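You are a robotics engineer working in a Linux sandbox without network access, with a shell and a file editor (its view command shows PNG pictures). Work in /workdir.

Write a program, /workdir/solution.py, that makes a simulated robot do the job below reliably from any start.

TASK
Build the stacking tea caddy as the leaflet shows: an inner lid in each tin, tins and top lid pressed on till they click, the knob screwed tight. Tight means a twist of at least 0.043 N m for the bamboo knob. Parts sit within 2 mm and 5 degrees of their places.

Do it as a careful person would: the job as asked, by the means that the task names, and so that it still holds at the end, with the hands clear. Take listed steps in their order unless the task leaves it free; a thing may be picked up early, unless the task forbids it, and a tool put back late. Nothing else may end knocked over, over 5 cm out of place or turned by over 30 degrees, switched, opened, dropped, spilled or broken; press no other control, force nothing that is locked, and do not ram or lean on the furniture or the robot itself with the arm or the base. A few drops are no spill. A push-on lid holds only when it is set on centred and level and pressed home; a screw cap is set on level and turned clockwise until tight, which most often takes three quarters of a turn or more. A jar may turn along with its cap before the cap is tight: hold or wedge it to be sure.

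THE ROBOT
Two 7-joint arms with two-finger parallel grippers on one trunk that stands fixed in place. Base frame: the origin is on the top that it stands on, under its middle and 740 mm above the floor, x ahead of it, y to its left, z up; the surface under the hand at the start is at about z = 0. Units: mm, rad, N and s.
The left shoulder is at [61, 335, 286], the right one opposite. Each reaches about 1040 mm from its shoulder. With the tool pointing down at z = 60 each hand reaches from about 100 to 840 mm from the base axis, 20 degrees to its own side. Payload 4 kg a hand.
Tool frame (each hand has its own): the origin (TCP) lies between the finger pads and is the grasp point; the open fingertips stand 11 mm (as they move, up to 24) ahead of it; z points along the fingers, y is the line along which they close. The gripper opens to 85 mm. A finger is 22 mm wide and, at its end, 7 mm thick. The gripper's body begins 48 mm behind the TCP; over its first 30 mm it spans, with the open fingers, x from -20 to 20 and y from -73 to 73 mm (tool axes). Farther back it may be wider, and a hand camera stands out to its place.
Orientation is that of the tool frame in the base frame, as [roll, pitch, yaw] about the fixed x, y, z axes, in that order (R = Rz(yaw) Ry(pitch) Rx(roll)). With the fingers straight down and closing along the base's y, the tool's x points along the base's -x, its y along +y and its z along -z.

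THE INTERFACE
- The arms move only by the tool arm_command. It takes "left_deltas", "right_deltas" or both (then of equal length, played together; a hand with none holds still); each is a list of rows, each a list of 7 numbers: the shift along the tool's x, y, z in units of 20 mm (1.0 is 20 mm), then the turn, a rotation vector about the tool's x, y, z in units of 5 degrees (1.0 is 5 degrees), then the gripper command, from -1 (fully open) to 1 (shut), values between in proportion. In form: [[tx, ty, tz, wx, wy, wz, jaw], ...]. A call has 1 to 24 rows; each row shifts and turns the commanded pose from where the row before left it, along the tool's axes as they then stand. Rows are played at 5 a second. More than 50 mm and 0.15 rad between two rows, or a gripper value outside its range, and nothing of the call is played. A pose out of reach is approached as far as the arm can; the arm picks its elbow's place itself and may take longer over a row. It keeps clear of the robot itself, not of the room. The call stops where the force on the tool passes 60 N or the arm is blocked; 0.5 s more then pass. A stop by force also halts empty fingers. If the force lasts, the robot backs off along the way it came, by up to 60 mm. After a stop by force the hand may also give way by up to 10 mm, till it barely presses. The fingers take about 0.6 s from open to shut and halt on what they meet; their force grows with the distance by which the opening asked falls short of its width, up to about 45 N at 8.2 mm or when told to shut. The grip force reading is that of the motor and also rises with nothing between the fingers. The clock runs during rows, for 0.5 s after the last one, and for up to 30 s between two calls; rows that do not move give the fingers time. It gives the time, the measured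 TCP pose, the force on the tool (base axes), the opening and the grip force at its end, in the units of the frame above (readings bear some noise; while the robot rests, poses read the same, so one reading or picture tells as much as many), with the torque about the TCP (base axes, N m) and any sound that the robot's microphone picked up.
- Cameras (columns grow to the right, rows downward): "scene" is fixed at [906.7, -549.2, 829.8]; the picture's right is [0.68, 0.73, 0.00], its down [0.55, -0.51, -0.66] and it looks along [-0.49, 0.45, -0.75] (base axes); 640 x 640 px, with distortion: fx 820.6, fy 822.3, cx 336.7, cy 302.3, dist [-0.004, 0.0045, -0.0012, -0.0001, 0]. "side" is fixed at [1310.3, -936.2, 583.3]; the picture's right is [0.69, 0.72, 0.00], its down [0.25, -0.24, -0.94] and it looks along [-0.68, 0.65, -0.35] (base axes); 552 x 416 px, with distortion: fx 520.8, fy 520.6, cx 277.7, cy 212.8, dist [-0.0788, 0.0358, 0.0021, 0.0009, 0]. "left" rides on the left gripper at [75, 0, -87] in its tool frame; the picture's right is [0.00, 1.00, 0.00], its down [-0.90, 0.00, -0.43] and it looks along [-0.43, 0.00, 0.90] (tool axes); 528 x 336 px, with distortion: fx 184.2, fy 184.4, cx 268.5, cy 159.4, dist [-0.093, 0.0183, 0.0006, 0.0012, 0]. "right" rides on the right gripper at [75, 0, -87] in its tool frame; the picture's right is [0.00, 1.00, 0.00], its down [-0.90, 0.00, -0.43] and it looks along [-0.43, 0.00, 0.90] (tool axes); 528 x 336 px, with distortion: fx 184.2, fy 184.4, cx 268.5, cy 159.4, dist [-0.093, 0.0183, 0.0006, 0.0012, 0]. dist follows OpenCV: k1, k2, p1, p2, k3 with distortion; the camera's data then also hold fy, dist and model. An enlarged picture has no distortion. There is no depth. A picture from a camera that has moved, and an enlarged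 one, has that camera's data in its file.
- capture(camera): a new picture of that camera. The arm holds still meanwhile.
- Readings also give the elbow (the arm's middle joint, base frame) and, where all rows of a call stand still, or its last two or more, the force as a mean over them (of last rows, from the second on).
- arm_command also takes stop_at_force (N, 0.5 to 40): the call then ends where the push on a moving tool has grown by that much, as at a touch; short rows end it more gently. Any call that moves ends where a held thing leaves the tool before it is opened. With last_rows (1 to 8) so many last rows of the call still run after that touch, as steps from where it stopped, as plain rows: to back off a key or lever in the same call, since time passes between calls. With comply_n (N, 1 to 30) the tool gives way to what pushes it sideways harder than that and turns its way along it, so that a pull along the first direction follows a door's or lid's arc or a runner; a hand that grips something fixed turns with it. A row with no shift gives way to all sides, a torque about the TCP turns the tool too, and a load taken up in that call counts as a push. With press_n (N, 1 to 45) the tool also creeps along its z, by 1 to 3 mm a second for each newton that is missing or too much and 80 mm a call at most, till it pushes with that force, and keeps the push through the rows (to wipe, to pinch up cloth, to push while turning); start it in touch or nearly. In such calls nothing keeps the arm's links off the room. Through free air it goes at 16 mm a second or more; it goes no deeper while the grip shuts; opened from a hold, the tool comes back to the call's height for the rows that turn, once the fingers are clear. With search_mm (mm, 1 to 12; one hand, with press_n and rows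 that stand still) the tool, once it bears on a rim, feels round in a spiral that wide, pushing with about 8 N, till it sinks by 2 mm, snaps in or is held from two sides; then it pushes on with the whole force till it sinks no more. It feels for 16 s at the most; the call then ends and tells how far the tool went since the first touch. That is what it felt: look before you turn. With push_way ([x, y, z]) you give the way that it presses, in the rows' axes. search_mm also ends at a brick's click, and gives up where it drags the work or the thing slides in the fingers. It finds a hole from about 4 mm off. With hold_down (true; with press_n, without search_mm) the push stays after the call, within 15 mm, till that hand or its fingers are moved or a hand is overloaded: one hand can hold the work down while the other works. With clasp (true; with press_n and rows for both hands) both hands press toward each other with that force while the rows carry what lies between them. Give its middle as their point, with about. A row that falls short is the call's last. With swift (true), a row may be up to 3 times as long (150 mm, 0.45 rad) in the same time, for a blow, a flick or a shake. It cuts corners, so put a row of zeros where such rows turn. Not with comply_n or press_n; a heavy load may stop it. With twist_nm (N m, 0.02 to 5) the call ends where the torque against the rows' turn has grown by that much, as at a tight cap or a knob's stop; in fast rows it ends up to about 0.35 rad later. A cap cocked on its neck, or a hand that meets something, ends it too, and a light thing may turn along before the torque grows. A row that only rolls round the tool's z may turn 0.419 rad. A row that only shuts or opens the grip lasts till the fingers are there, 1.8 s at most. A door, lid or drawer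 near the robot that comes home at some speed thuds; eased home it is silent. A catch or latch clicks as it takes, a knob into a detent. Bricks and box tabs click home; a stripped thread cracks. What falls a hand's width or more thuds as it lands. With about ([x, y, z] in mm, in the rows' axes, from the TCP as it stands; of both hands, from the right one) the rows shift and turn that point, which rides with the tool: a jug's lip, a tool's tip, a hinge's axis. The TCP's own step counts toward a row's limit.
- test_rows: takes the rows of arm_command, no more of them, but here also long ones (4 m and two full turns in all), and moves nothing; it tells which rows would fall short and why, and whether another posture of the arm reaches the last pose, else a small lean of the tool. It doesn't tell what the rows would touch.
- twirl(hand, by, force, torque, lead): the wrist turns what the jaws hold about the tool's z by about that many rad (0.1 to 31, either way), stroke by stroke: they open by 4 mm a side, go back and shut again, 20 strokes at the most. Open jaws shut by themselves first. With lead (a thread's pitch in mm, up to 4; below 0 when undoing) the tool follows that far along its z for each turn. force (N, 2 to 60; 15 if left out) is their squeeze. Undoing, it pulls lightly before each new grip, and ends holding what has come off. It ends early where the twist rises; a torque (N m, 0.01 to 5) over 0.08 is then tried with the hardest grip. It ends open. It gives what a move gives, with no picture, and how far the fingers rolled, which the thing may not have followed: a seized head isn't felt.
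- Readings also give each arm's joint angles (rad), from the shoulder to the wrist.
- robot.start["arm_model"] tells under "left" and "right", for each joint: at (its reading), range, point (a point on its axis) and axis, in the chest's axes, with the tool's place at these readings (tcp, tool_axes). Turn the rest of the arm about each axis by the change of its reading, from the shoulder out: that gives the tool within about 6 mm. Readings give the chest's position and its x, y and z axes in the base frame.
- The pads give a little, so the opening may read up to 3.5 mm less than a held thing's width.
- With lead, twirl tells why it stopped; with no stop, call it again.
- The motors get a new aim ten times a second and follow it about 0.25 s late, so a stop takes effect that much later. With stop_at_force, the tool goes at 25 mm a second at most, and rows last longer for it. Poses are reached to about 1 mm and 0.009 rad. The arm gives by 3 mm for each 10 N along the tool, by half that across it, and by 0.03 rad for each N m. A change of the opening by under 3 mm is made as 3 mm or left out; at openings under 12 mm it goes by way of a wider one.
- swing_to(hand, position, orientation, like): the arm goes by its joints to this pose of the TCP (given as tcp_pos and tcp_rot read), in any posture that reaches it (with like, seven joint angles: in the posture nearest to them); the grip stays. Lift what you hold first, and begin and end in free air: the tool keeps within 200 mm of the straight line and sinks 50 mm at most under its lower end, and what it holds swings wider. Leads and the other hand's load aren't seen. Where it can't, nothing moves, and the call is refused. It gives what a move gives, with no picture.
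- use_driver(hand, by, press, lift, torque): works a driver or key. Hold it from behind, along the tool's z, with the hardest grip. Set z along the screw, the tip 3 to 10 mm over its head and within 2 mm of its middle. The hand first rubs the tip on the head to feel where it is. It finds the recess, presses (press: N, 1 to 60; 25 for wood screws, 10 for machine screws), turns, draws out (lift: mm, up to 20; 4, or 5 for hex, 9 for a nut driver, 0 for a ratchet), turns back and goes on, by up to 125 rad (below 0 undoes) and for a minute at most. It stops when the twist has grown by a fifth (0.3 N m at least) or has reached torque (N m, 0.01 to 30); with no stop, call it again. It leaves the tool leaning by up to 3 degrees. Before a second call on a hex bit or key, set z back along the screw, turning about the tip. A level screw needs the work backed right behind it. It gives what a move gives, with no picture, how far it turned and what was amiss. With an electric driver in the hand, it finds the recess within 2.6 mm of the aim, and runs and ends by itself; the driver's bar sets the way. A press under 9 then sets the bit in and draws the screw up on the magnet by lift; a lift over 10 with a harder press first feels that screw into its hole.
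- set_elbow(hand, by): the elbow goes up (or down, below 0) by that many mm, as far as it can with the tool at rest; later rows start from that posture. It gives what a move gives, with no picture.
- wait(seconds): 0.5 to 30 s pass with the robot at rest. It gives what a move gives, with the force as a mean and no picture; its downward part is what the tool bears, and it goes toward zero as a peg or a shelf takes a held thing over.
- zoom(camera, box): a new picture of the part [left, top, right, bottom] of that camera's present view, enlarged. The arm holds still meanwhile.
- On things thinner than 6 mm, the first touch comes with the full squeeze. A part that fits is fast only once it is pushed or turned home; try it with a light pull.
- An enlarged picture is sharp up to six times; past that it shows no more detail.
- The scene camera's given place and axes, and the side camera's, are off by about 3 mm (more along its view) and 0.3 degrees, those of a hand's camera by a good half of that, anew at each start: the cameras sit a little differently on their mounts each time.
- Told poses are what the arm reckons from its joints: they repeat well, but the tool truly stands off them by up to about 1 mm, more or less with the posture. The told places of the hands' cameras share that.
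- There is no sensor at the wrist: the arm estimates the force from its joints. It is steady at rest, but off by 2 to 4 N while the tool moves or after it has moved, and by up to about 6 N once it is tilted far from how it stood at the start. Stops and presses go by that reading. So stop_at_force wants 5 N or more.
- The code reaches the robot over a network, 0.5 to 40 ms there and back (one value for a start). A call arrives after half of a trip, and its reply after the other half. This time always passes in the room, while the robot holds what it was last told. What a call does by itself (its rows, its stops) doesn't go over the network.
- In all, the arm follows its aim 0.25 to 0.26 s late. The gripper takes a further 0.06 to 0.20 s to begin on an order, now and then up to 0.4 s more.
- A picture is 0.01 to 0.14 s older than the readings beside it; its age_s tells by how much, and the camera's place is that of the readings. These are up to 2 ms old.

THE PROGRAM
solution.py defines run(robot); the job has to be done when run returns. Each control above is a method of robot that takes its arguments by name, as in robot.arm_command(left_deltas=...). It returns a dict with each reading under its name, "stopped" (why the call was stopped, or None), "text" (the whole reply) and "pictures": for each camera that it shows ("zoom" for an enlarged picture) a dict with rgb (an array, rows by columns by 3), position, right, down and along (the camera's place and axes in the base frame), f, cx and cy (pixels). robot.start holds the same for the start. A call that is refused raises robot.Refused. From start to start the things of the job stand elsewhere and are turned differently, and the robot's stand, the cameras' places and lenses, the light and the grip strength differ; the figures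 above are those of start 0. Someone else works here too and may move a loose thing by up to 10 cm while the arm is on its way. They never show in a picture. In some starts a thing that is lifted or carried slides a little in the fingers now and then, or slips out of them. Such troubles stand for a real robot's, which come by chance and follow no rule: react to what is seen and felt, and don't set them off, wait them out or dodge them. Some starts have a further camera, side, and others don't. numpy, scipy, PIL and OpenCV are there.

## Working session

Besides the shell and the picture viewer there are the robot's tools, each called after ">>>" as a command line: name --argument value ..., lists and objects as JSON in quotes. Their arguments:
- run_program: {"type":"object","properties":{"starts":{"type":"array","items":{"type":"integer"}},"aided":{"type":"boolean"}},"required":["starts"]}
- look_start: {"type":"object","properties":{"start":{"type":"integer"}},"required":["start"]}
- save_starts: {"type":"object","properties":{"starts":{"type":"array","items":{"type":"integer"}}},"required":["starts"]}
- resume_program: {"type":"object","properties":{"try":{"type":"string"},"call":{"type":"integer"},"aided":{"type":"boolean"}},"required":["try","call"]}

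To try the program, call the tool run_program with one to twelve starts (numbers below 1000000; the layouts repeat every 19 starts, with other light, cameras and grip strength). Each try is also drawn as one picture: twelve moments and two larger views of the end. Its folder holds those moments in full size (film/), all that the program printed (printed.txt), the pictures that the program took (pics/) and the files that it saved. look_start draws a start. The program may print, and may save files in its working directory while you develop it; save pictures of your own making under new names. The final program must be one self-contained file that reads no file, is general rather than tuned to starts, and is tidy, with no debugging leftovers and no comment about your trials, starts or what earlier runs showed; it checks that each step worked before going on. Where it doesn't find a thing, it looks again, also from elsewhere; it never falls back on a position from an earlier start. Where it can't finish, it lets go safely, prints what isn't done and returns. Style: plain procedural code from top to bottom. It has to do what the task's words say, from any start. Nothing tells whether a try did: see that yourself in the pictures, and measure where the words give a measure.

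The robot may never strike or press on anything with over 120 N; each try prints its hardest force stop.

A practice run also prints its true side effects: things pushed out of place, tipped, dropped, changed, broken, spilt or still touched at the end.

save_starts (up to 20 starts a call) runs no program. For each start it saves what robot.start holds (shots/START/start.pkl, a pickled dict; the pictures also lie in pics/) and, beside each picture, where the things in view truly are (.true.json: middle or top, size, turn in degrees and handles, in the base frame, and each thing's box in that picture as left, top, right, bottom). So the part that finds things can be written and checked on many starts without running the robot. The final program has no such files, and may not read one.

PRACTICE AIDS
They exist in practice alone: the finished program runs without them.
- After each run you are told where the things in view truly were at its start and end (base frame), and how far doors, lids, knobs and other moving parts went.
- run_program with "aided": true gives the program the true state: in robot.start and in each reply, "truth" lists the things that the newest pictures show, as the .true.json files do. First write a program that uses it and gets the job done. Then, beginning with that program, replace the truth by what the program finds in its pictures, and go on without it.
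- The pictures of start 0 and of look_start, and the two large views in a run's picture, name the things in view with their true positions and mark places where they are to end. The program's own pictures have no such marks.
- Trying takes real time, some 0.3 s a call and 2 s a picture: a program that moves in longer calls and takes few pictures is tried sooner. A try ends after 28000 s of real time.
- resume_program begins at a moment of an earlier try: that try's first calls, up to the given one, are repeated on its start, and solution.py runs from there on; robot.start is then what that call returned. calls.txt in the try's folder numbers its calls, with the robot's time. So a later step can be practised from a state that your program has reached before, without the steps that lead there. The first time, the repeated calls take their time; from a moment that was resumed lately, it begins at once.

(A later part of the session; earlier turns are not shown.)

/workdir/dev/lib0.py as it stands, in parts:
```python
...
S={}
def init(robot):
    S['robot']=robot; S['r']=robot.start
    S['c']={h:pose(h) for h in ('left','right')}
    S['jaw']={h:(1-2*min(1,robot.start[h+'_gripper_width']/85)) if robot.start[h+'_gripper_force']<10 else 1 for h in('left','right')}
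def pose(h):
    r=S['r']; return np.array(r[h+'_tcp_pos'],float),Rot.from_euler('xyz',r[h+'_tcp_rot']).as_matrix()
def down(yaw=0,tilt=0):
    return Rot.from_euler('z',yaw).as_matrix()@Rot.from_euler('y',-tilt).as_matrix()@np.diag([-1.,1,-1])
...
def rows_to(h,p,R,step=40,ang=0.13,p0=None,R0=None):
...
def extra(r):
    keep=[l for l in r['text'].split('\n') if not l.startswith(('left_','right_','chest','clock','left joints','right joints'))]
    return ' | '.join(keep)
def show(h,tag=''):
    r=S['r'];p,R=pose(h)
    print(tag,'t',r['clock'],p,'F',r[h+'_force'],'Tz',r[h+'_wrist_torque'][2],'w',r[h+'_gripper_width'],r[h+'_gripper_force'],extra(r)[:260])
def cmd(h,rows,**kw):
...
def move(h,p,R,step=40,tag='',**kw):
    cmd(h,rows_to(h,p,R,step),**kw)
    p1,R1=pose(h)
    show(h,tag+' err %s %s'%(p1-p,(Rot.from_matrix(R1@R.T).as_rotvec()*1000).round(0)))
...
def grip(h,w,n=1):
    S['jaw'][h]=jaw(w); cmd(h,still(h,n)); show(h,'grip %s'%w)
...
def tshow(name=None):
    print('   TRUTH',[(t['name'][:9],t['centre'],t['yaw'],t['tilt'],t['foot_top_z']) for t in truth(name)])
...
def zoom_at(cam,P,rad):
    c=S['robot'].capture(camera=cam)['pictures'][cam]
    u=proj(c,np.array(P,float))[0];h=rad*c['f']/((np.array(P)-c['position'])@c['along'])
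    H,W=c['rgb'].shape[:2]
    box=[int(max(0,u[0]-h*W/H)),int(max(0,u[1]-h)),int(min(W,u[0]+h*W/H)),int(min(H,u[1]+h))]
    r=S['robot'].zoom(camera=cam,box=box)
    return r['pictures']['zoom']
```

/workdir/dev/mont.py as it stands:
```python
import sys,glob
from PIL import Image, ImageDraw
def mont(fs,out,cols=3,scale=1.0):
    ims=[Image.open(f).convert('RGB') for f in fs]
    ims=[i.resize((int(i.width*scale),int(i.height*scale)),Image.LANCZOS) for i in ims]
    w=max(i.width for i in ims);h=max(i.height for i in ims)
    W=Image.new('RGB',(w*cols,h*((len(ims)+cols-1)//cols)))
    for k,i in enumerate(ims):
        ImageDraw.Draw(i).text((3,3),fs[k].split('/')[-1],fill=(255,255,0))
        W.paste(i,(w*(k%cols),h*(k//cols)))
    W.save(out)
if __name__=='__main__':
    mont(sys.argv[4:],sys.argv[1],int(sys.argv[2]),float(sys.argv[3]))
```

```bash
cd /workdir && sed -e 's/stopped in row \([0-9]*\) (right hand): the force on the tool changed.*/STOP \1/' runs/006_start0/printed.txt | cut -c1-200 | sed -n 7,82p; python3 dev/mont.py /tmp/a.png 5 0.75 runs/006_start0/pics/*zoom.png
```

```text
grip 0 t 9.8 [696.4 -73.4  42.3] F [-1.5, 1.3, 2.2] Tz -0.07 w 56.9 44.7 
lift err [-0.9  0.2 -0.1] [ 0. -0. -1.] t 11.0 [696.1 -73.8 133.9] F [-0.8, 0.3, -0.4] Tz 0.04 w 56.9 44.6 
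over stack err [-1.4  0.3 -0.1] [ 0. -2. -1.] t 12.8 [468.6 -49.7 133.9] F [-0.2, 0.2, 1.0] Tz -0.07 w 56.9 44.4 
over stack err [-0.2  0.3  0.1] [ 0. -0. -1.] t 13.7 [469.8 -49.7  88.1] F [-1.1, 0.9, 1.4] Tz 0.06 w 56.9 44.8 
touch err [-0.5  0.6  7.6] [ 0. -0. -1.] t 16.5 [469.5 -49.4  65.6] F [-0.4, 1.1, 2.8] Tz 0.08 w 56.9 44.1 STOP 11
   TRUTH [('green sta', [470.0, -50.0, 52.0], 17.0, 0, [23.0, 80.0])]
press15 t 18.0 [469.7 -49.3  65.5] F [-2.8, -1.4, 14.3] Tz 0.07 w 56.9 44.8 
press25 t 19.6 [470.3 -49.4  64.1] F [-4.5, -3.2, 24.8] Tz 0.15 w 56.9 44.8 
press35 t 21.1 [470.4 -49.2  62. ] F [-8.1, -6.3, 35.5] Tz 0.17 w 56.5 44.7 heard: snap
   TRUTH [('green sta', [471.0, -50.0, 51.0], 16.0, 0, [22.0, 79.0])]
still t 22.0 [470.5 -49.1  62. ] F [-7.8, -5.9, 35.1] Tz 0.16 w 56.5 45.0 
grip 85 t 23.6 [470.7 -49.2  61.9] F [-0.2, 1.4, 1.3] Tz 0.06 w 85.3 0.0 
up err [  0.1   0.5 -16.1] [-1. -0.  4.] t 24.9 [470.1 -49.5 132.9] F [-0.9, 1.0, 0.5] Tz -0.08 w 85.3 0.0 
still t 25.9 [469.8 -49.7 132.2] F [-0.8, 1.0, 0.4] Tz -0.08 w 85.3 0.1 
up err [-0.7  0.4  0.5] [-1.  2.  4.] t 26.6 [469.1 -49.3 139.5] F [-1.0, 0.7, -0.5] Tz -0.19 w 85.3 0.0 
over inner lid0 err [-0.9  0.6  0.1] [-1. -0.  4.] t 28.1 [344.1 -70.4 139.1] F [-0.3, 1.1, 0.2] Tz 0.02 w 45.4 0.1 
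over inner lid0 err [-0.9  0.7 -0.3] [-2.  2.  4.] t 29.0 [344.1 -70.3  89.7] F [-0.9, 0.9, 1.6] Tz 0.08 w 45.4 0.1 
at inner lid0 err [-0.4  0.2 -0.4] [-2.  2.  4.] t 30.0 [344.6 -70.8  29.6] F [-0.2, 1.6, 1.5] Tz -0.05 w 45.4 0.1 
grip 0 t 31.1 [344.9 -70.6  30.7] F [-0.6, 0.9, 3.4] Tz -0.09 w 13.0 44.6 
lift err [-0.7  0.7  0.1] [-1. -0.  4.] t 32.2 [344.3 -70.3 139.1] F [0.9, 0.4, -0.4] Tz -0.09 w 13.0 45.3 
over stack err [-0.6  0.6 -1. ] [-1.  2.  4.] t 33.6 [469.4 -49.4 138. ] F [-1.4, 1.1, 0.2] Tz -0.03 w 13.0 45.1 
over stack err [-0.2  0.8 -0.3] [-1. -0.  4.] t 34.5 [469.8 -49.2 113.7] F [-0.3, 1.7, 0.7] Tz 0.06 w 13.0 44.8 
touch err [0.  0.8 9.6] [-1. -0.  4.] t 36.1 [470.  -49.2 103.6] F [-1.0, 1.9, 2.0] Tz 0.07 w 13.0 44.8 STOP 5
   TRUTH [('inner lid', [470.0, -49.0, 81.0], -67.0, 0, [73.0, 89.0]), ('inner lid', [224.0, -218.0, 8.0], 43.0, 0, [0.0, 16.0]), ('inner lid', [482.0, 96.0, 8.0], 34.0, 0, [0.0, 16.0])]
press t 37.7 [470.1 -48.9 103.6] F [-3.2, -0.7, 11.3] Tz 0.07 w 13.0 45.2 
   TRUTH [('inner lid', [471.0, -49.0, 81.0], -67.0, 0, [73.0, 89.0]), ('inner lid', [224.0, -218.0, 8.0], 43.0, 0, [0.0, 16.0]), ('inner lid', [482.0, 96.0, 8.0], 34.0, 0, [0.0, 16.0])]
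grip 30 t 39.3 [470.2 -49.  103.9] F [-0.9, 1.9, 2.2] Tz -0.02 w 30.2 0.2 
up err [-0.5  0.5 -4.6] [2. 0. 4.] t 40.2 [469.5 -49.5 144.4] F [-0.8, 1.4, -0.6] Tz -0.28 w 30.2 0.1 
still t 41.1 [469.6 -49.3 143.3] F [-1.1, 1.8, -0.8] Tz -0.22 w 30.2 0.1 
up err [-0.3  1.6  1. ] [2. 0. 4.] t 42.1 [469.3 -47.7 183. ] F [-0.9, 1.1, 0.0] Tz -0.08 w 30.2 0.1 
over red stacking tin err [-0.7  0.8  0.1] [-2. -2. -1.] t 43.4 [351.3  36.8 182.1] F [-0.6, -0.2, 0.7] Tz -0.07 w 85.3 0.0 
over red stacking tin err [-0.8  0.4 -0.1] [1. 2. 2.] t 44.3 [351.2  36.4 101.9] F [0.2, 1.0, 1.0] Tz 0.01 w 85.3 0.2 
at red stacking tin err [-0.5  0.  -0.1] [ 1.  2. -1.] t 45.3 [351.5  36.   41.9] F [-0.1, 1.5, 0.7] Tz 0.07 w 85.3 0.1 
grip 0 t 46.9 [351.4  36.2  41.9] F [0.0, 1.1, 0.9] Tz 0.07 w 56.5 43.9 
lift err [-0.8  0.7  0.7] [ 1.  2. -1.] t 48.4 [351.2  36.7 182.7] F [-0.6, 1.1, 0.0] Tz -0.09 w 56.5 44.2 
over stack err [-0.2  0.5  0.3] [ 2.  4. -1.] t 49.8 [469.8 -49.5 182.3] F [-0.3, 1.8, 0.1] Tz -0.21 w 56.5 43.8 
over stack err [-0.8  1.1 -0.3] [1. 2. 2.] t 50.7 [469.2 -48.9 135.7] F [-0.5, -0.6, 1.8] Tz 0.03 w 56.5 44.4 
touch err [-0.3  1.2  7.1] [ 1.  2. -1.] t 53.2 [469.7 -48.8 113.1] F [0.0, 0.3, 1.9] Tz 0.09 w 56.5 44.4 STOP 10
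   TRUTH [('red stack', [471.0, -49.0, 100.0], 36.0, 0, [71.0, 128.0])]
press15 t 54.8 [470.1 -48.6 112.9] F [-1.1, -1.0, 14.5] Tz 0.08 w 56.5 44.2 
press25 t 56.3 [469.9 -49.1 111.9] F [-4.7, -4.2, 25.1] Tz 0.07 w 56.5 44.5 heard: snap
   TRUTH [('red stack', [471.0, -49.0, 99.0], 36.0, 0, [70.0, 127.0])]
still t 57.3 [469.9 -49.1 111.9] F [-4.7, -4.1, 25.1] Tz 0.07 w 56.5 44.8 
grip 85 t 59.1 [469.6 -49.4 112. ] F [0.6, 1.0, 1.0] Tz 0.13 w 85.3 0.0 
up err [ -0.3   0.8 -11.3] [ 3. -2.  2.] t 60.2 [469.7 -49.2 185.7] F [-0.9, 0.6, 0.6] Tz -0.16 w 85.3 0.0 
still t 61.1 [469.9 -49.5 184.9] F [-0.9, 0.4, 0.4] Tz -0.16 w 85.3 0.1 
up err [-0.2  0.3  0. ] [ 1. -2.  1.] t 62.0 [469.7 -49.2 187. ] F [-0.1, -0.3, 0.6] Tz -0.24 w 85.3 0.1 
over inner lid1 err [ 0.1  0.1 -0.4] [ 1. -3.  1.] t 64.3 [ 224.1 -217.9  186.6] F [1.0, 0.9, 1.7] Tz -0.07 w 45.4 0.1 
over inner lid1 err [1.  1.  7.3] [-2.  3.  2.] t 66.0 [ 225.  -217.    97.3] F [-1.3, -0.3, 0.0] Tz 0.0 w 45.4 0.0 right hand out of reach, approached as far as the arm can: row 3 (row 3: joint 4 at 
at inner lid1 err [ 2.1  1.8 63.9] [-11.   7.   2.] t 66.8 [ 226.1 -216.2   93.9] F [-0.8, 0.0, 0.8] Tz -0.07 w 45.4 0.1 right hand out of reach, approached as far as the arm can: row 1 (row 1: joint 
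grip 0 t 68.1 [ 226.1 -216.1   93.8] F [-0.8, 0.1, 0.7] Tz -0.07 w 0.0 36.1 
lift err [ 2.9  2.4 63.3] [-4.  6.  2.] t 69.5 [ 226.9 -215.6  250.3] F [-0.6, 1.1, 0.5] Tz -0.09 w 0.0 36.1 
over stack err [ 2.2  2.7 60.6] [-8.  7.  4.] t 71.8 [472.2 -47.3 247.6] F [-0.6, 2.0, 0.7] Tz -0.06 w 0.0 36.1 
over stack err [ 2.1  2.7 60.8] [-8.  7.  4.] t 72.5 [472.1 -47.3 222.8] F [-0.6, 1.1, 2.1] Tz -0.02 w 0.0 35.8 
touch err [ 2.3  2.3 60. ] [-8.  7.  2.] t 74.5 [472.3 -47.7 202. ] F [-0.9, 0.4, 2.3] Tz 0.14 w 0.0 36.1 
   TRUTH [('inner lid', [470.0, -49.0, 81.0], -67.0, 0, [73.0, 89.0]), ('inner lid', [224.0, -218.0, 8.0], 43.0, 0, [0.0, 16.0]), ('inner lid', [482.0, 96.0, 8.0], 34.0, 0, [0.0, 16.0])]
press t 76.1 [472.5 -47.5 189.7] F [-1.0, 1.0, 1.9] Tz 0.09 w 0.0 36.3 
   TRUTH [('inner lid', [470.0, -49.0, 81.0], -67.0, 0, [73.0, 89.0]), ('inner lid', [224.0, -218.0, 8.0], 43.0, 0, [0.0, 16.0]), ('inner lid', [482.0, 96.0, 8.0], 34.0, 0, [0.0, 16.0])]
grip 30 t 77.2 [472.5 -47.5 189.6] F [-1.0, 1.1, 1.7] Tz 0.1 w 29.9 0.0 
up err [ 2.5  2.3 -0.2] [-7.  5.  3.] t 78.0 [472.5 -47.7 196.8] F [-0.7, 0.4, 0.3] Tz -0.18 w 29.9 0.0 
still t 78.9 [472.4 -47.7 196.4] F [-0.7, 0.6, 0.4] Tz -0.18 w 29.9 0.2 
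up err [1.9 2.4 0.8] [-6.  5.  4.] t 79.7 [474.3 -45.3 230.8] F [-0.5, -0.5, -0.4] Tz -0.28 w 29.9 0.1 
over blue stacking tin err [1.7 2.2 1.3] [-7.  5.  2.] t 82.0 [163.7 113.2 231.3] F [0.5, 0.3, 0.4] Tz -0.1 w 85.3 0.1 
over blue stacking tin err [1.3 0.9 1.3] [-4.  7.  4.] t 83.5 [163.3 111.9 103.3] F [0.1, 1.0, 2.2] Tz 0.04 w 85.3 0.1 
at blue stacking tin err [0.6 0.9 1.2] [-6.  9.  4.] t 84.5 [162.6 111.9  43.2] F [-0.1, 0.9, 1.4] Tz 0.11 w 85.3 0.0 
grip 0 t 86.1 [163.1 111.3  43.4] F [-0.7, 0.9, 1.0] Tz 0.01 w 56.5 44.3 
lift err [2.  1.6 1.9] [-6.  9.  4.] t 87.6 [164.  112.6 231.9] F [-0.6, 2.0, 0.3] Tz -0.21 w 56.5 44.3 
over stack err [2.8 1.7 0.5] [-4. 11.  4.] t 90.0 [472.8 -48.3 230.5] F [-1.2, 0.5, 0.4] Tz -0.08 w 56.5 44.2 
over stack err [1.9 1.4 0.3] [-6.  7.  4.] t 90.9 [471.9 -48.6 184.3] F [-0.6, 0.4, 1.2] Tz 0.06 w 56.5 44.2 
touch err [1.6 1.7 9.1] [-6.  9.  4.] t 93.3 [471.6 -48.3 163.1] F [0.2, 0.6, 2.0] Tz -0.1 w 56.5 44.2 STOP 9
   TRUTH [('blue stac', [471.0, -49.0, 148.0], 9.0, 0, [120.0, 177.0])]
press15 t 94.9 [471.9 -48.  162.9] F [-1.3, -1.6, 14.7] Tz -0.11 w 56.5 44.7 
press25 t 96.4 [471.8 -48.5 161.4] F [-3.5, -3.9, 24.4] Tz 0.0 w 56.5 44.4 heard: snap
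   TRUTH [('blue stac', [471.0, -49.0, 147.0], 9.0, 0, [118.0, 175.0])]
still t 97.4 [471.8 -48.5 161.4] F [-3.5, -4.0, 24.3] Tz 0.01 w 56.5 45.3 
grip 85 t 98.9 [471.6 -48.6 161.5] F [0.5, 1.3, 1.0] Tz -0.05 w 85.3 0.0 
```

View /tmp/a.png

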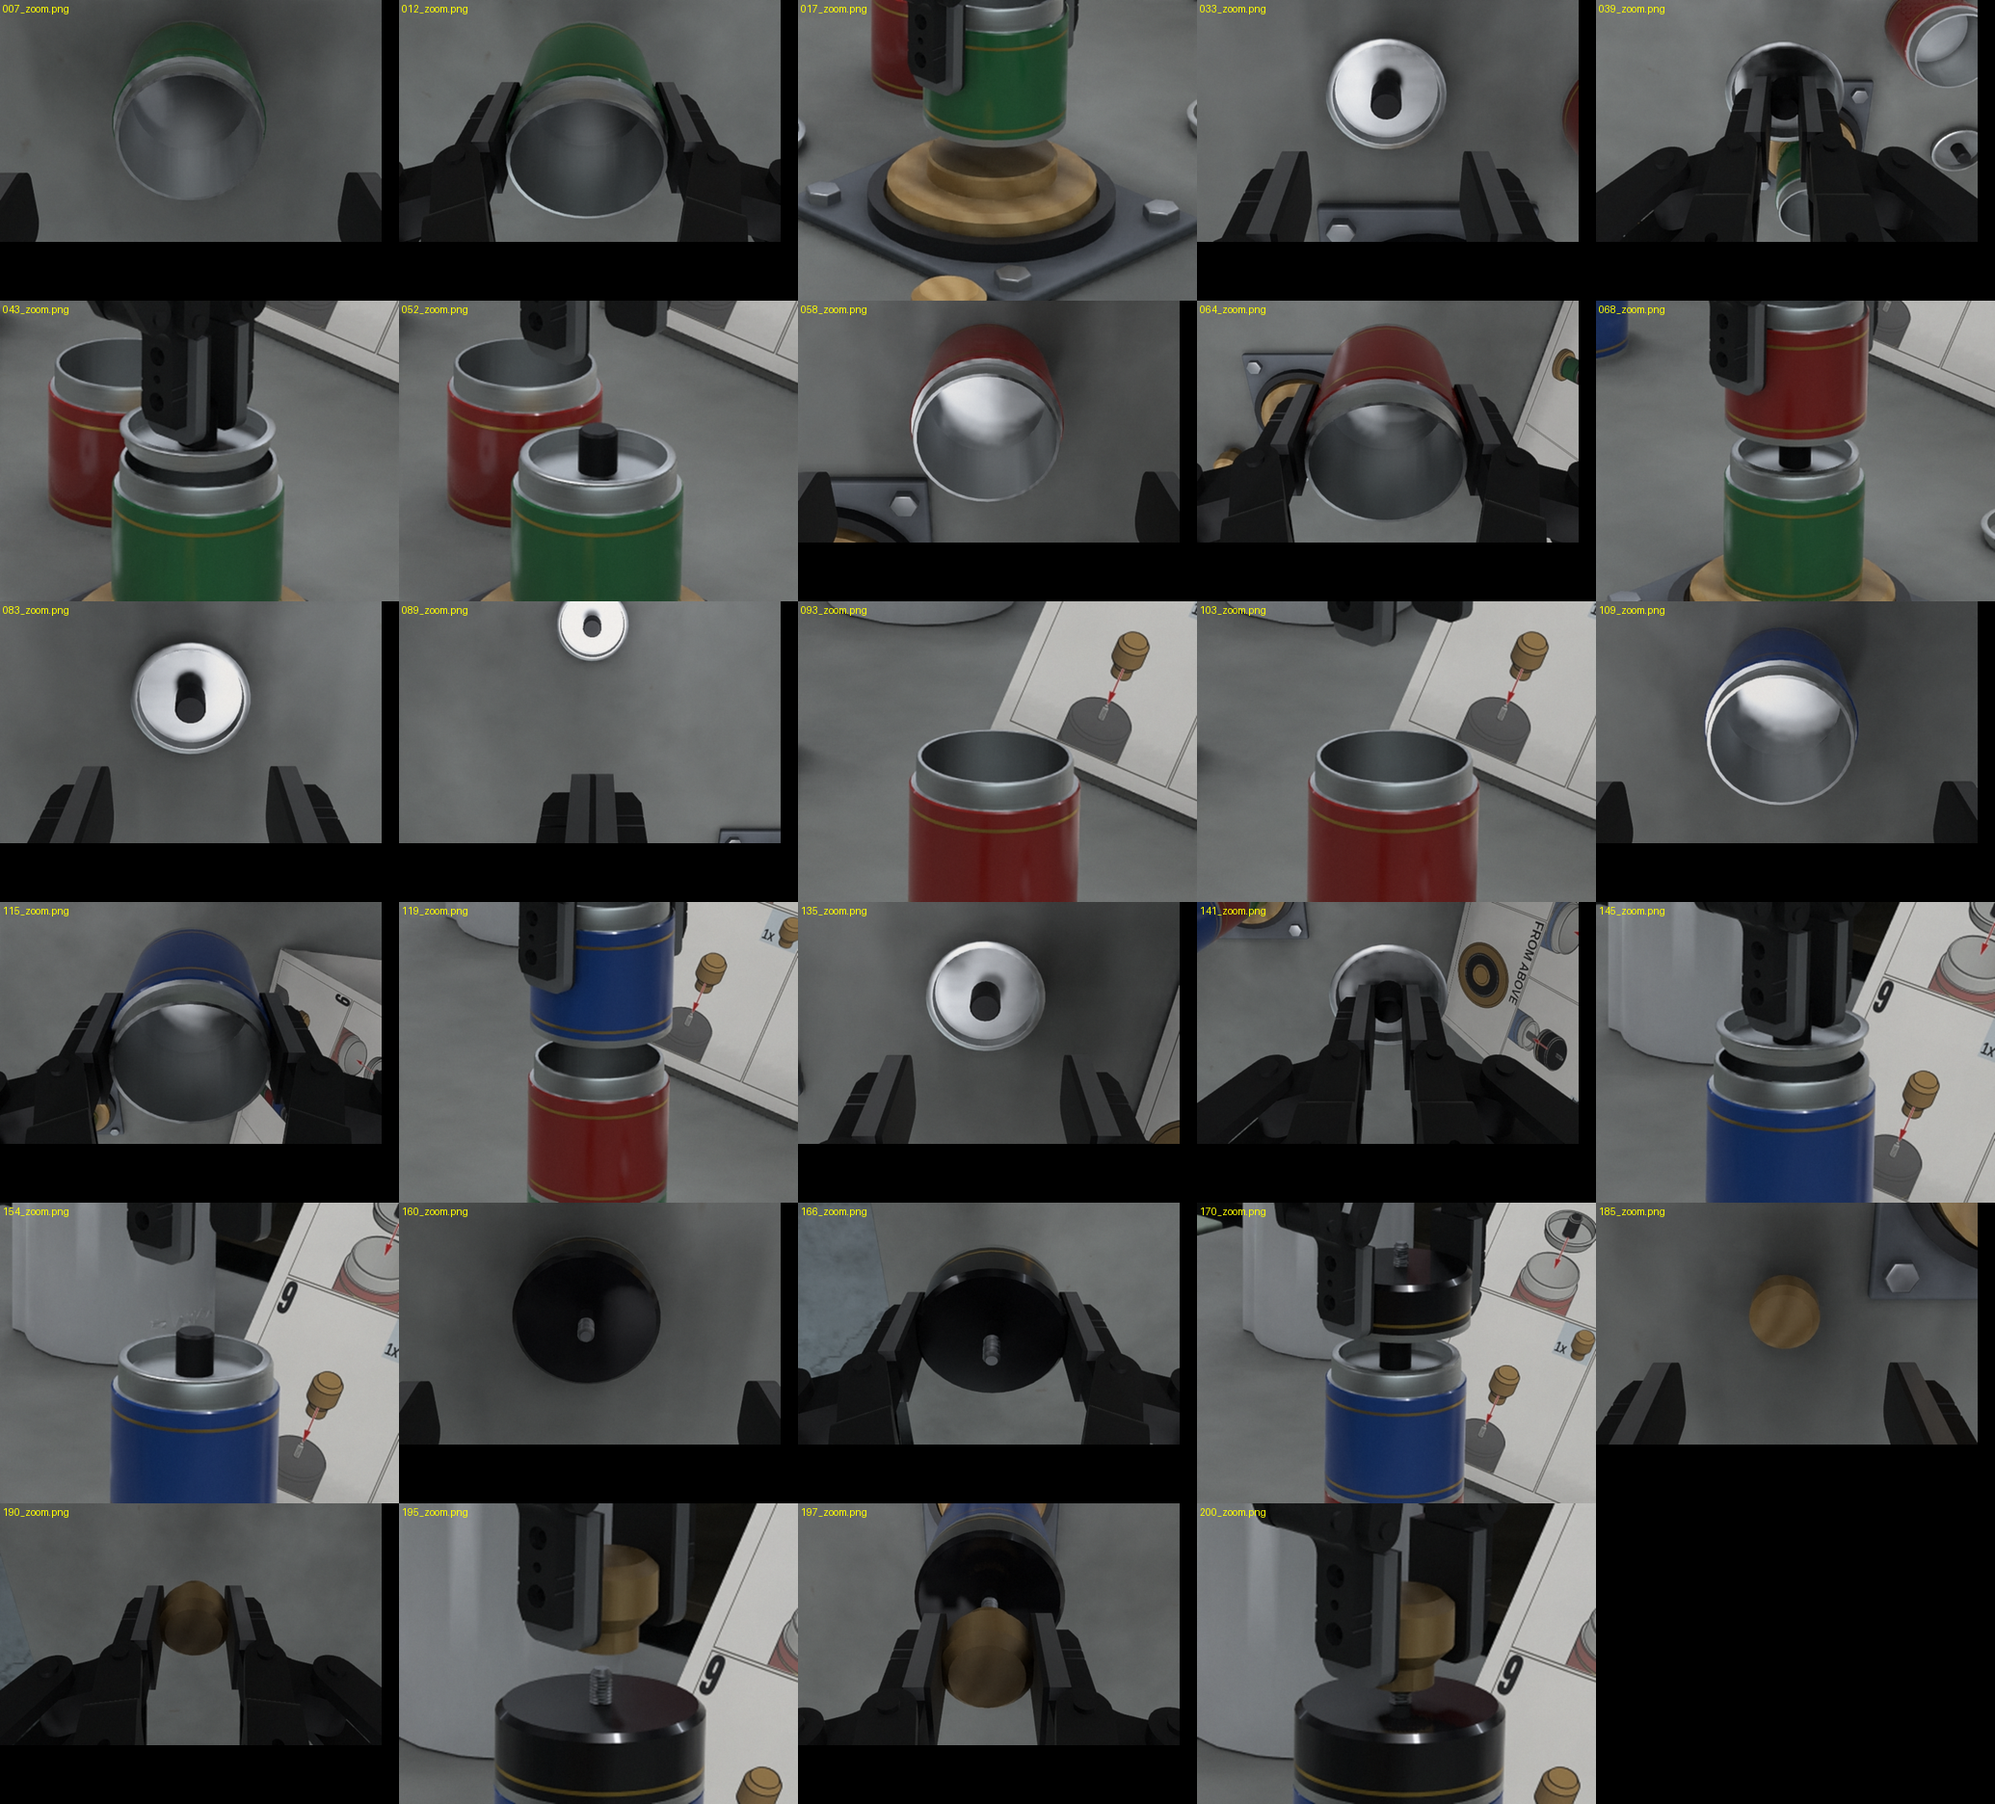

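```bash
cd /workdir && tail -8 runs/006_start0/calls.txt; cat > dev/e3.py <<'EOF'
def run(robot):
    init(robot)
    h='right'
    S['jaw'][h]=1
    print(robot.start['text'])
    tshow('bamboo')
    for k in range(6):
        S['r']=robot.twirl(hand=h,by=3.0,force=15,torque=0.06,lead=1.0); show(h,'twirl'); print(extra(S['r']))
        tshow('bamboo');tshow('top')
    zoom_at('side',[470,-50,205],40)
EOF
cat dev/lib0.py dev/e3.py > solution.py
```

```text
176 156.3 s capture
177 156.3 s zoom
178 156.3 s capture
179 156.4 s zoom
180 158.1 s arm_command
181 158.1 s capture
182 158.1 s zoom
183 158.1 s capture
```

>>> resume_program --try "runs/006_start0" --call 180 --aided true

```text
start 0: the program ran to its end; ended at 274 s after 21 calls; force stops 0; side effects: none; picture: runs/007_start0/film.png
truly, at the start (base frame, mm): inner lid middle [345.0, -71.0, 8.0], turned -67.0 degrees; inner lid middle [224.0, -218.0, 8.0], turned 43.0 degrees; inner lid middle [482.0, 96.0, 8.0], turned 34.0 degrees; green stacking tin middle [697.0, -74.0, 29.0], turned 17.0 degrees; red stacking tin middle [352.0, 36.0, 29.0], turned 36.0 degrees; blue stacking tin middle [162.0, 111.0, 29.0], turned 9.0 degrees; top lid middle [602.0, -255.0, 17.0], turned -81.0 degrees; bamboo knob middle [535.0, -141.0, 13.0], turned -171.0 degrees; leaflet middle [443.0, 280.0, 133.0], turned -7.0 degrees; bamboo caddy foot middle [470.0, -50.0, 19.0], turned 0.0 degrees
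truly, at the end (base frame, mm): inner lid middle [471.0, -49.0, 81.0], turned 126.0 degrees; inner lid middle [224.0, -218.0, 8.0], turned 43.0 degrees; inner lid middle [471.0, -50.0, 177.0], turned -134.0 degrees; green stacking tin middle [471.0, -49.0, 51.0], turned -151.0 degrees; red stacking tin middle [471.0, -49.0, 99.0], turned -131.0 degrees; blue stacking tin middle [471.0, -49.0, 147.0], turned -158.0 degrees; top lid middle [471.0, -49.0, 183.0], turned 112.0 degrees; bamboo knob middle [471.0, -49.0, 205.0], turned -118.0 degrees; bamboo caddy foot middle [471.0, -49.0, 19.0], turned -3.0 degrees; leaflet middle [443.0, 280.0, 133.0], turned -7.0 degrees
: [6.283, -1.396]
chest position: [-0.1, -0.0, 285.8]
chest axes: [[1.0, 0.0, 0.0], [0.0, 1.0, 0.0], [0.0, 0.0, 1.0]]
stopped in row 6 (right hand): the force on the tool changed by as much as was asked; the commanded pose now lies on the row's line, as far along as the tool got
   TRUTH [('bamboo kn', [471.0, -49.0, 208.0], -166.0, 0, [195.0, 221.0]), ('bamboo ca', [471.0, -49.0, 19.0], 0.0, 0, [6.0, 31.0])]
twirl t 166.9 [471.3 -48.3 223.2] F [-0.1, 2.9, 0.6] Tz -0.14 w 40.7 0.1 fingers rolled: 3.002 | strokes: 2
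fingers rolled: 3.002 | strokes: 2
   TRUTH [('bamboo kn', [471.0, -49.0, 207.0], 22.0, 0, [195.0, 220.0]), ('bamboo ca', [471.0, -49.0, 19.0], 0.0, 0, [6.0, 31.0])]
   TRUTH [('top lid', [471.0, -49.0, 183.0], -86.0, 0, [166.0, 199.0])]
twirl t 176.7 [471.  -48.5 222.9] F [-0.7, 1.1, 1.3] Tz -0.12 w 40.7 0.1 fingers rolled: 3.002 | strokes: 2
fingers rolled: 3.002 | strokes: 2
   TRUTH [('bamboo kn', [471.0, -50.0, 207.0], -150.0, 0, [194.0, 219.0]), ('bamboo ca', [470.0, -49.0, 19.0], -1.0, 0, [6.0, 31.0])]
   TRUTH [('top lid', [471.0, -50.0, 183.0], -116.0, 0, [166.0, 199.0])]
twirl t 201.0 [471.  -49.  222.7] F [-1.1, 1.0, 0.9] Tz 0.07 w 40.7 0.0 fingers rolled: 3.002 | strokes: 3
fingers rolled: 3.002 | strokes: 3
   TRUTH [('bamboo kn', [470.0, -50.0, 207.0], 38.0, 0, [194.0, 219.0]), ('bamboo ca', [470.0, -49.0, 19.0], -1.0, 0, [6.0, 31.0])]
   TRUTH [('top lid', [470.0, -50.0, 183.0], -161.0, 0, [166.0, 199.0])]
twirl t 225.4 [471.2 -49.5 222.4] F [-0.1, 2.0, 0.5] Tz -0.01 w 40.7 0.2 fingers rolled: 3.002 | strokes: 3
fingers rolled: 3.002 | strokes: 3
   TRUTH [('bamboo kn', [470.0, -49.0, 206.0], -134.0, 0, [194.0, 219.0]), ('bamboo ca', [470.0, -49.0, 19.0], -2.0, 0, [6.0, 31.0])]
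   TRUTH [('top lid', [470.0, -49.0, 183.0], -173.0, 0, [166.0, 199.0])]
twirl t 250.1 [471.5 -49.2 222.7] F [0.0, 1.1, 0.6] Tz -0.07 w 40.7 0.1 fingers rolled: 3.002 | strokes: 3
fingers rolled: 3.002 | strokes: 3
   TRUTH [('bamboo kn', [471.0, -50.0, 206.0], 54.0, 0, [193.0, 218.0]), ('bamboo ca', [471.0, -50.0, 19.0], -2.0, 0, [6.0, 31.0])]
   TRUTH [('top lid', [471.0, -50.0, 183.0], 160.0, 0, [166.0, 199.0])]
twirl t 274.3 [470.6 -49.4 222. ] F [0.2, 1.3, 0.5] Tz -0.07 w 40.7 0.0 fingers rolled: 3.002 | strokes: 3
fingers rolled: 3.002 | strokes: 3
   TRUTH [('bamboo kn', [471.0, -49.0, 205.0], -118.0, 0, [193.0, 218.0]), ('bamboo ca', [471.0, -49.0, 19.0], -3.0, 0, [6.0, 31.0])]
   TRUTH [('top lid', [471.0, -49.0, 183.0], 112.0, 0, [166.0, 199.0])]
```

```bash
cd /workdir && cat > dev/e3.py <<'EOF'
def run(robot):
    init(robot)
    h='right'
    S['jaw'][h]=1
    F=np.array([471,-49,177.])
    for yaw in (-20,-40,-60,-90):
      for tilt in (65,75,90):
        R=down(np.radians(yaw),np.radians(tilt))
        pre=F-R[:,2]*90
        rows=rows_to('left',pre,R,step=1000,ang=9)
        rows+=rows_to('left',F-R[:,2]*8,R,step=1000,ang=9,p0=pre,R0=R)
        r=robot.test_rows(left_deltas=rows)
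        print(yaw,tilt,r['text'][:400],{k:v for k,v in r.items() if k not in('text','truth')} if tilt==65 else '')
    R=down(np.radians(-35),np.radians(72))
    pre=F-R[:,2]*90
    move('left',pre,R,tag='pre');print(S['r']['left_joint angles'],S['r']['left_elbow'])
    zoom_at('left',F,60)
    move('left',F-R[:,2]*8,R,tag='at')
    zoom_at('side',F,160)
    grip('left',0,1)
    zoom_at('left',F,60)
    zoom_at('side',F,80)
    zoom_at('scene',F,160)
    tshow()
    for k in range(5):
        S['r']=robot.twirl(hand=h,by=12.0,force=15,torque=0.06,lead=1.0); show(h,'twirl'); show('left')
        tshow('bamboo k');tshow('top')
    zoom_at('side',[470,-50,205],40)
EOF
cat dev/lib0.py dev/e3.py > solution.py
```

```text
(no output)
```

>>> resume_program --try "runs/006_start0" --call 180 --aided true

```text
start 0: the program ran to its end; ended at 442 s after 43 calls; force stops 0; side effects: none; picture: runs/008_start0/film.png
truly, at the start (base frame, mm): inner lid middle [345.0, -71.0, 8.0], turned -67.0 degrees; inner lid middle [224.0, -218.0, 8.0], turned 43.0 degrees; inner lid middle [482.0, 96.0, 8.0], turned 34.0 degrees; green stacking tin middle [697.0, -74.0, 29.0], turned 17.0 degrees; red stacking tin middle [352.0, 36.0, 29.0], turned 36.0 degrees; blue stacking tin middle [162.0, 111.0, 29.0], turned 9.0 degrees; top lid middle [602.0, -255.0, 17.0], turned -81.0 degrees; bamboo knob middle [535.0, -141.0, 13.0], turned -171.0 degrees; leaflet middle [443.0, 280.0, 133.0], turned -7.0 degrees; bamboo caddy foot middle [470.0, -50.0, 19.0], turned 0.0 degrees
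truly, at the end (base frame, mm): inner lid middle [224.0, -218.0, 8.0], turned 43.0 degrees; green stacking tin middle [469.0, -50.0, 52.0], turned 153.0 degrees; red stacking tin middle [469.0, -50.0, 100.0], turned 174.0 degrees; blue stacking tin middle [469.0, -50.0, 148.0], turned 146.0 degrees; top lid middle [469.0, -50.0, 184.0], turned 56.0 degrees; bamboo knob middle [469.0, -50.0, 203.0], turned -3.0 degrees; bamboo caddy foot middle [469.0, -50.0, 19.0], turned -6.0 degrees; leaflet middle [443.0, 280.0, 133.0], turned -7.0 degrees
.9, 269.0, 690.1]
at err [-32.87  91.44  41.33] [104. 322. 144.] t 163.7 [431.9  46.8 220.8] F [-0.5, -1.1, 4.3] Tz 0.17 w 85.3 0.0 
grip 0 t 165.2 [431.5  46.9 220.9] F [-0.8, -1.3, 4.3] Tz 0.22 w 0.0 35.0 
   TRUTH [('inner lid', [224.0, -218.0, 8.0], 43.0, 0, [0.0, 16.0]), ('green sta', [471.0, -49.0, 51.0], 16.0, 0, [22.0, 79.0]), ('red stack', [471.0, -49.0, 99.0], 37.0, 0, [70.0, 127.0]), ('blue stac', [471.0, -49.0, 147.0], 9.0, 0, [118.0, 175.0]), ('top lid', [471.0, -49.0, 183.0], -80.0, 0, [166.0, 200.0]), ('bamboo kn', [471.0, -49.0, 208.0], -166.0, 0, [195.0, 221.0]), ('bamboo ca', [471.0, -49.0, 19.0], 0.0, 0, [6.0, 31.0]), ('leaflet', [443.0, 280.0, 133.0], -7.0, 0, [0.0, 265.0])]
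twirl t 213.8 [472.1 -48.1 223.1] F [0.6, 1.0, -1.0] Tz -0.09 w 40.7 0.0 fingers rolled: 12.008 | strokes: 5
 t 213.8 [431.6  46.9 220.9] F [-0.8, -1.3, 4.1] Tz 0.21 w 0.0 34.1 fingers rolled: 12.008 | strokes: 5
   TRUTH [('bamboo kn', [471.0, -49.0, 206.0], -134.0, 0, [194.0, 219.0])]
   TRUTH [('top lid', [471.0, -49.0, 183.0], -128.0, 0, [166.0, 199.0])]
twirl t 263.9 [472.  -48.4 224.1] F [-0.3, 1.7, 0.3] Tz -0.04 w 40.7 0.0 fingers rolled: 12.008 | strokes: 5
 t 263.9 [431.6  46.9 220.8] F [-0.8, -1.3, 4.2] Tz 0.21 w 0.0 34.8 fingers rolled: 12.008 | strokes: 5
   TRUTH [('bamboo kn', [471.0, -49.0, 206.0], -100.0, 0, [194.0, 219.0])]
   TRUTH [('top lid', [471.0, -50.0, 184.0], -116.0, 0, [168.0, 201.0])]
twirl t 321.9 [470.5 -47.8 224.6] F [-0.7, -0.3, 0.6] Tz -0.04 w 41.0 0.2 fingers rolled: 12.008 | strokes: 5
 t 321.9 [431.5  46.9 220.9] F [-0.8, -1.3, 4.3] Tz 0.22 w 0.0 34.8 fingers rolled: 12.008 | strokes: 5
   TRUTH [('bamboo kn', [468.0, -51.0, 205.0], -66.0, 0, [193.0, 218.0])]
   TRUTH [('top lid', [469.0, -50.0, 184.0], 17.0, 0, [167.0, 201.0])]
twirl t 382.0 [470.  -49.5 223.6] F [-0.1, 0.3, 1.3] Tz -0.04 w 41.0 0.1 fingers rolled: 12.008 | strokes: 6
 t 382.0 [431.5  46.9 220.8] F [-0.8, -1.2, 4.2] Tz 0.22 w 0.0 34.5 fingers rolled: 12.008 | strokes: 6
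   TRUTH [('bamboo kn', [469.0, -51.0, 204.0], -35.0, 0, [192.0, 217.0])]
   TRUTH [('top lid', [469.0, -51.0, 184.0], -9.0, 0, [168.0, 201.0])]
twirl t 442.0 [471.9 -49.8 223.7] F [-0.4, 1.6, 0.6] Tz -0.01 w 41.0 0.0 fingers rolled: 12.008 | strokes: 6
 t 442.0 [431.5  46.8 220.9] F [-0.7, -1.4, 4.4] Tz 0.22 w 0.0 34.8 fingers rolled: 12.008 | strokes: 6
   TRUTH [('bamboo kn', [469.0, -50.0, 203.0], -3.0, 0, [191.0, 216.0])]
   TRUTH [('top lid', [469.0, -50.0, 184.0], 56.0, 0, [168.0, 201.0])]
```

```bash
cd /workdir && head -22 runs/008_start0/printed.txt | cut -c1-420;  python3 dev/mont.py /tmp/a.png 3 0.8 runs/008_start0/pics/*zoom.png
```

```text
-20 65 every row is in reach {'stopped': None, 'every row is in reach': '', 'pictures': {}}
-20 75 every row is in reach 
-20 90 left hand would fall short: row 1, 2 (row 1: joint 4 at its end (1 is at the shoulder); short by 159.0 mm and 0.593 rad; another posture of the arm reaches the last pose) 
-40 65 left hand would fall short: row 1, 2 (row 1: joint 4 at its end (1 is at the shoulder); short by 83.0 mm and 0.279 rad; another posture of the arm reaches the last pose) {'stopped': None, 'left hand would fall short': 'row 1, 2 (row 1: joint 4 at its end (1 is at the shoulder); short by 83.0 mm and 0.279 rad; another posture of the arm reaches the last pose)', 'pictures': {}}
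-40 75 left hand would fall short: row 1, 2 (row 1: joint 4 at its end (1 is at the shoulder); short by 130.0 mm and 0.471 rad; another posture of the arm reaches the last pose) 
-40 90 left hand would fall short: row 1, 2 (row 1: joint 4, 7 at its end (1 is at the shoulder); short by 183.0 mm and 0.75 rad; another posture of the arm reaches the last pose) 
-60 65 left hand would fall short: row 1, 2 (row 1: joint 4, 7 at its end (1 is at the shoulder); short by 47.0 mm and 0.192 rad; another posture of the arm reaches the last pose) {'stopped': None, 'left hand would fall short': 'row 1, 2 (row 1: joint 4, 7 at its end (1 is at the shoulder); short by 47.0 mm and 0.192 rad; another posture of the arm reaches the last pose)', 'pictures': {}}
-60 75 left hand would fall short: row 1, 2 (row 1: joint 4, 7 at its end (1 is at the shoulder); short by 125.0 mm and 0.506 rad; another posture of the arm reaches the last pose) 
-60 90 left hand would fall short: row 1, 2 (row 1: joint 4, 7 at its end (1 is at the shoulder); short by 181.0 mm and 0.82 rad; another posture of the arm reaches the last pose) 
-90 65 left hand would fall short: row 1, 2 (row 1: joint 7 at its end (1 is at the shoulder); short by 37.0 mm and 0.175 rad; another posture of the arm reaches the last pose) {'stopped': None, 'left hand would fall short': 'row 1, 2 (row 1: joint 7 at its end (1 is at the shoulder); short by 37.0 mm and 0.175 rad; another posture of the arm reaches the last pose)', 'pictures': {}}
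-90 75 left hand would fall short: row 1, 2 (row 1: joint 7 at its end (1 is at the shoulder); short by 50.0 mm and 0.244 rad; another posture of the arm reaches the last pose) 
-90 90 left hand would fall short: row 1, 2 (row 1: joint 7 at its end (1 is at the shoulder); short by 75.0 mm and 0.384 rad; another posture of the arm reaches the last pose) 
pre err [-26.58  79.    64.99] [104. 322. 142.] t 162.1 [374.3  79.1 269.8] F [0.4, -0.9, 3.9] Tz 0.18 w 85.3 0.1 left hand out of reach, approached as far as the arm can: row 9 (row 9: joint 4 at its end (1 is at the shoulder); short by 33.0 mm and 0.122 rad)
[-0.637, -0.265, -1.237, 2.532, 0.367, -0.246, 2.445] [-38.9, 269.0, 690.1]
at err [-32.87  91.44  41.33] [104. 322. 144.] t 163.7 [431.9  46.8 220.8] F [-0.5, -1.1, 4.3] Tz 0.17 w 85.3 0.0 
grip 0 t 165.2 [431.5  46.9 220.9] F [-0.8, -1.3, 4.3] Tz 0.22 w 0.0 35.0 
   TRUTH [('inner lid', [224.0, -218.0, 8.0], 43.0, 0, [0.0, 16.0]), ('green sta', [471.0, -49.0, 51.0], 16.0, 0, [22.0, 79.0]), ('red stack', [471.0, -49.0, 99.0], 37.0, 0, [70.0, 127.0]), ('blue stac', [471.0, -49.0, 147.0], 9.0, 0, [118.0, 175.0]), ('top lid', [471.0, -49.0, 183.0], -80.0, 0, [166.0, 200.0]), ('bamboo kn', [471.0, -49.0, 208.0], -166.0, 0, [195.0, 221.0]), ('bamboo ca', [471.0, -49.0, 19.0], 0.0, 
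twirl t 213.8 [472.1 -48.1 223.1] F [0.6, 1.0, -1.0] Tz -0.09 w 40.7 0.0 fingers rolled: 12.008 | strokes: 5
 t 213.8 [431.6  46.9 220.9] F [-0.8, -1.3, 4.1] Tz 0.21 w 0.0 34.1 fingers rolled: 12.008 | strokes: 5
   TRUTH [('bamboo kn', [471.0, -49.0, 206.0], -134.0, 0, [194.0, 219.0])]
   TRUTH [('top lid', [471.0, -49.0, 183.0], -128.0, 0, [166.0, 199.0])]
twirl t 263.9 [472.  -48.4 224.1] F [-0.3, 1.7, 0.3] Tz -0.04 w 40.7 0.0 fingers rolled: 12.008 | strokes: 5
```

View /tmp/a.png

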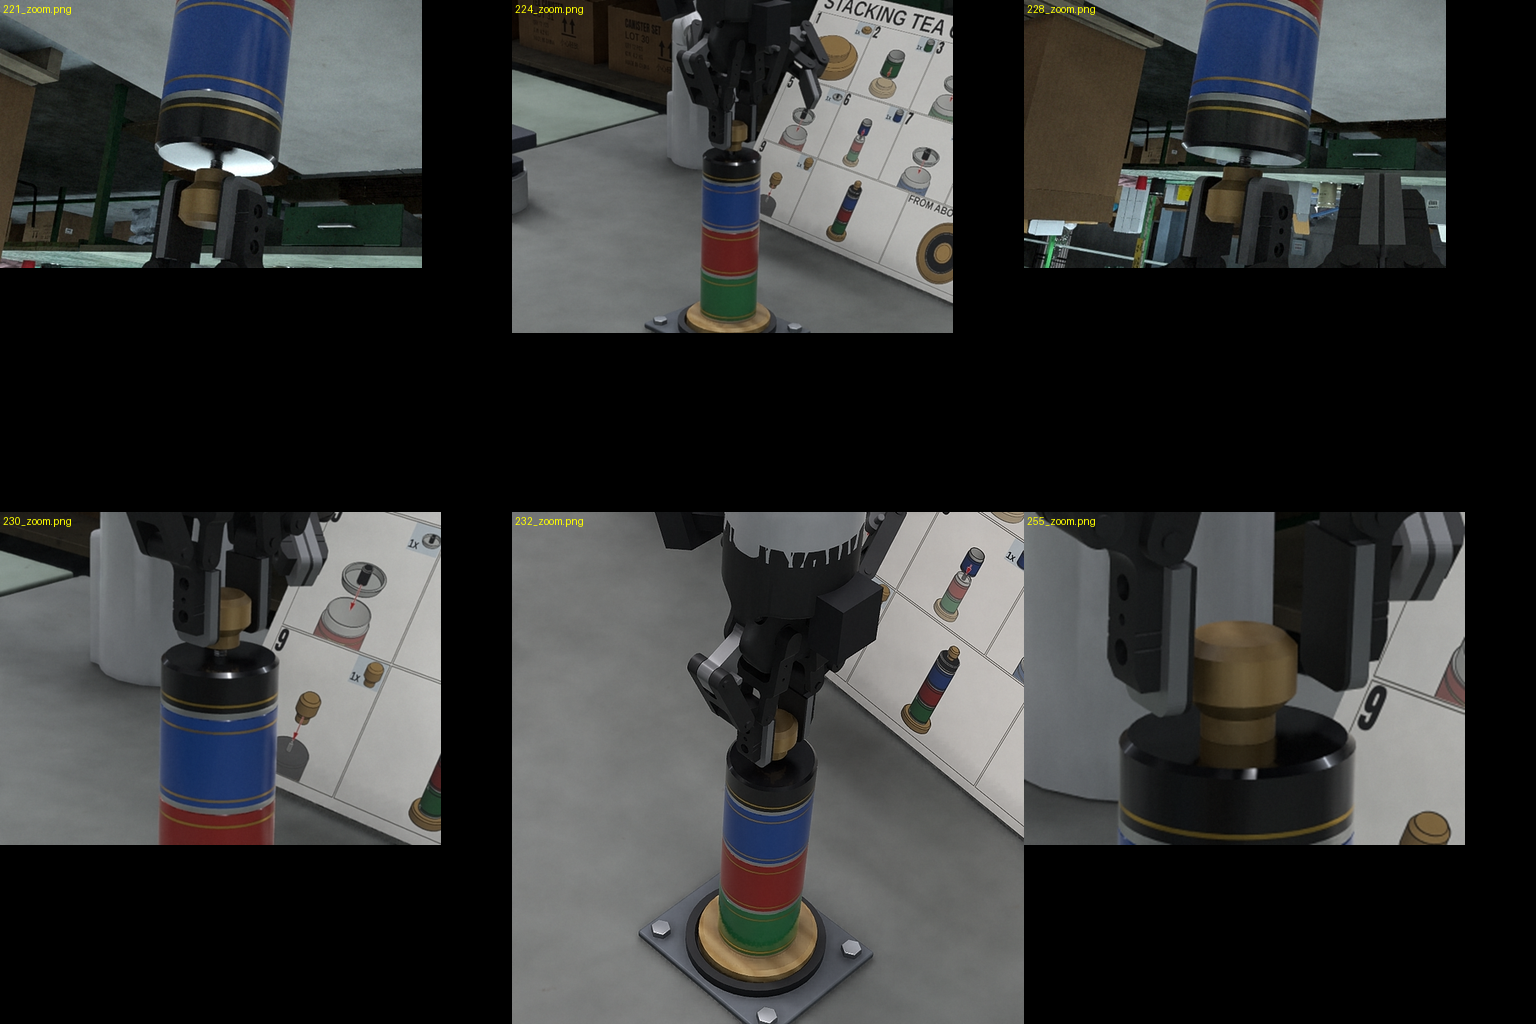

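```bash
cd /workdir && cat > dev/e3.py <<'EOF'
def run(robot):
    init(robot)
    h='right'
    S['jaw'][h]=1
    F=np.array([471,-49,177.])
    R=down(np.radians(-15),np.radians(75))
    pre=F-R[:,2]*75
    move('left',pre+[0,0,120],R,tag='pre');print(S['r']['left_joint angles'],S['r']['left_elbow'])
    move('left',pre,R,tag='pre');print(S['r']['left_joint angles'],S['r']['left_elbow'])
    zoom_at('left',F,60)
    move('left',F-R[:,2]*8,R,tag='at');print(S['r']['left_joint angles'],S['r']['left_elbow'])
    zoom_at('side',F,160)
    grip('left',0,1)
    zoom_at('left',F,60)
    zoom_at('side',F,80)
    zoom_at('scene',F,160)
    tshow('top')
    print(S['r']['text'])
    for k in range(9):
        grip(h,40,1)
        p,R=pose(h)
        j7=S['r']['right_joint angles'][6]
        n=12
        back=(2.6-j7) 
        cmd(h,[[0,0,0,0,0,np.degrees(back/n)/5,S['jaw'][h]]]*n); show(h,'back'); print(S['r']['right_joint angles'])
        grip(h,0,1)
        r=cmd(h,[[0,0,0,0,0,np.degrees(0.22)/5,1]]*24,press_n=6,twist_nm=0.06); show(h,'turn'); show('left'); print(S['r']['right_joint angles'])
        tshow('bamboo k');tshow('top')
        if k==0: break
EOF
sed -i 's/back=(2.6-j7) /back=-(2.6-j7) /' dev/e3.py; cat dev/lib0.py dev/e3.py > solution.py
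```

```text
(no output)
```

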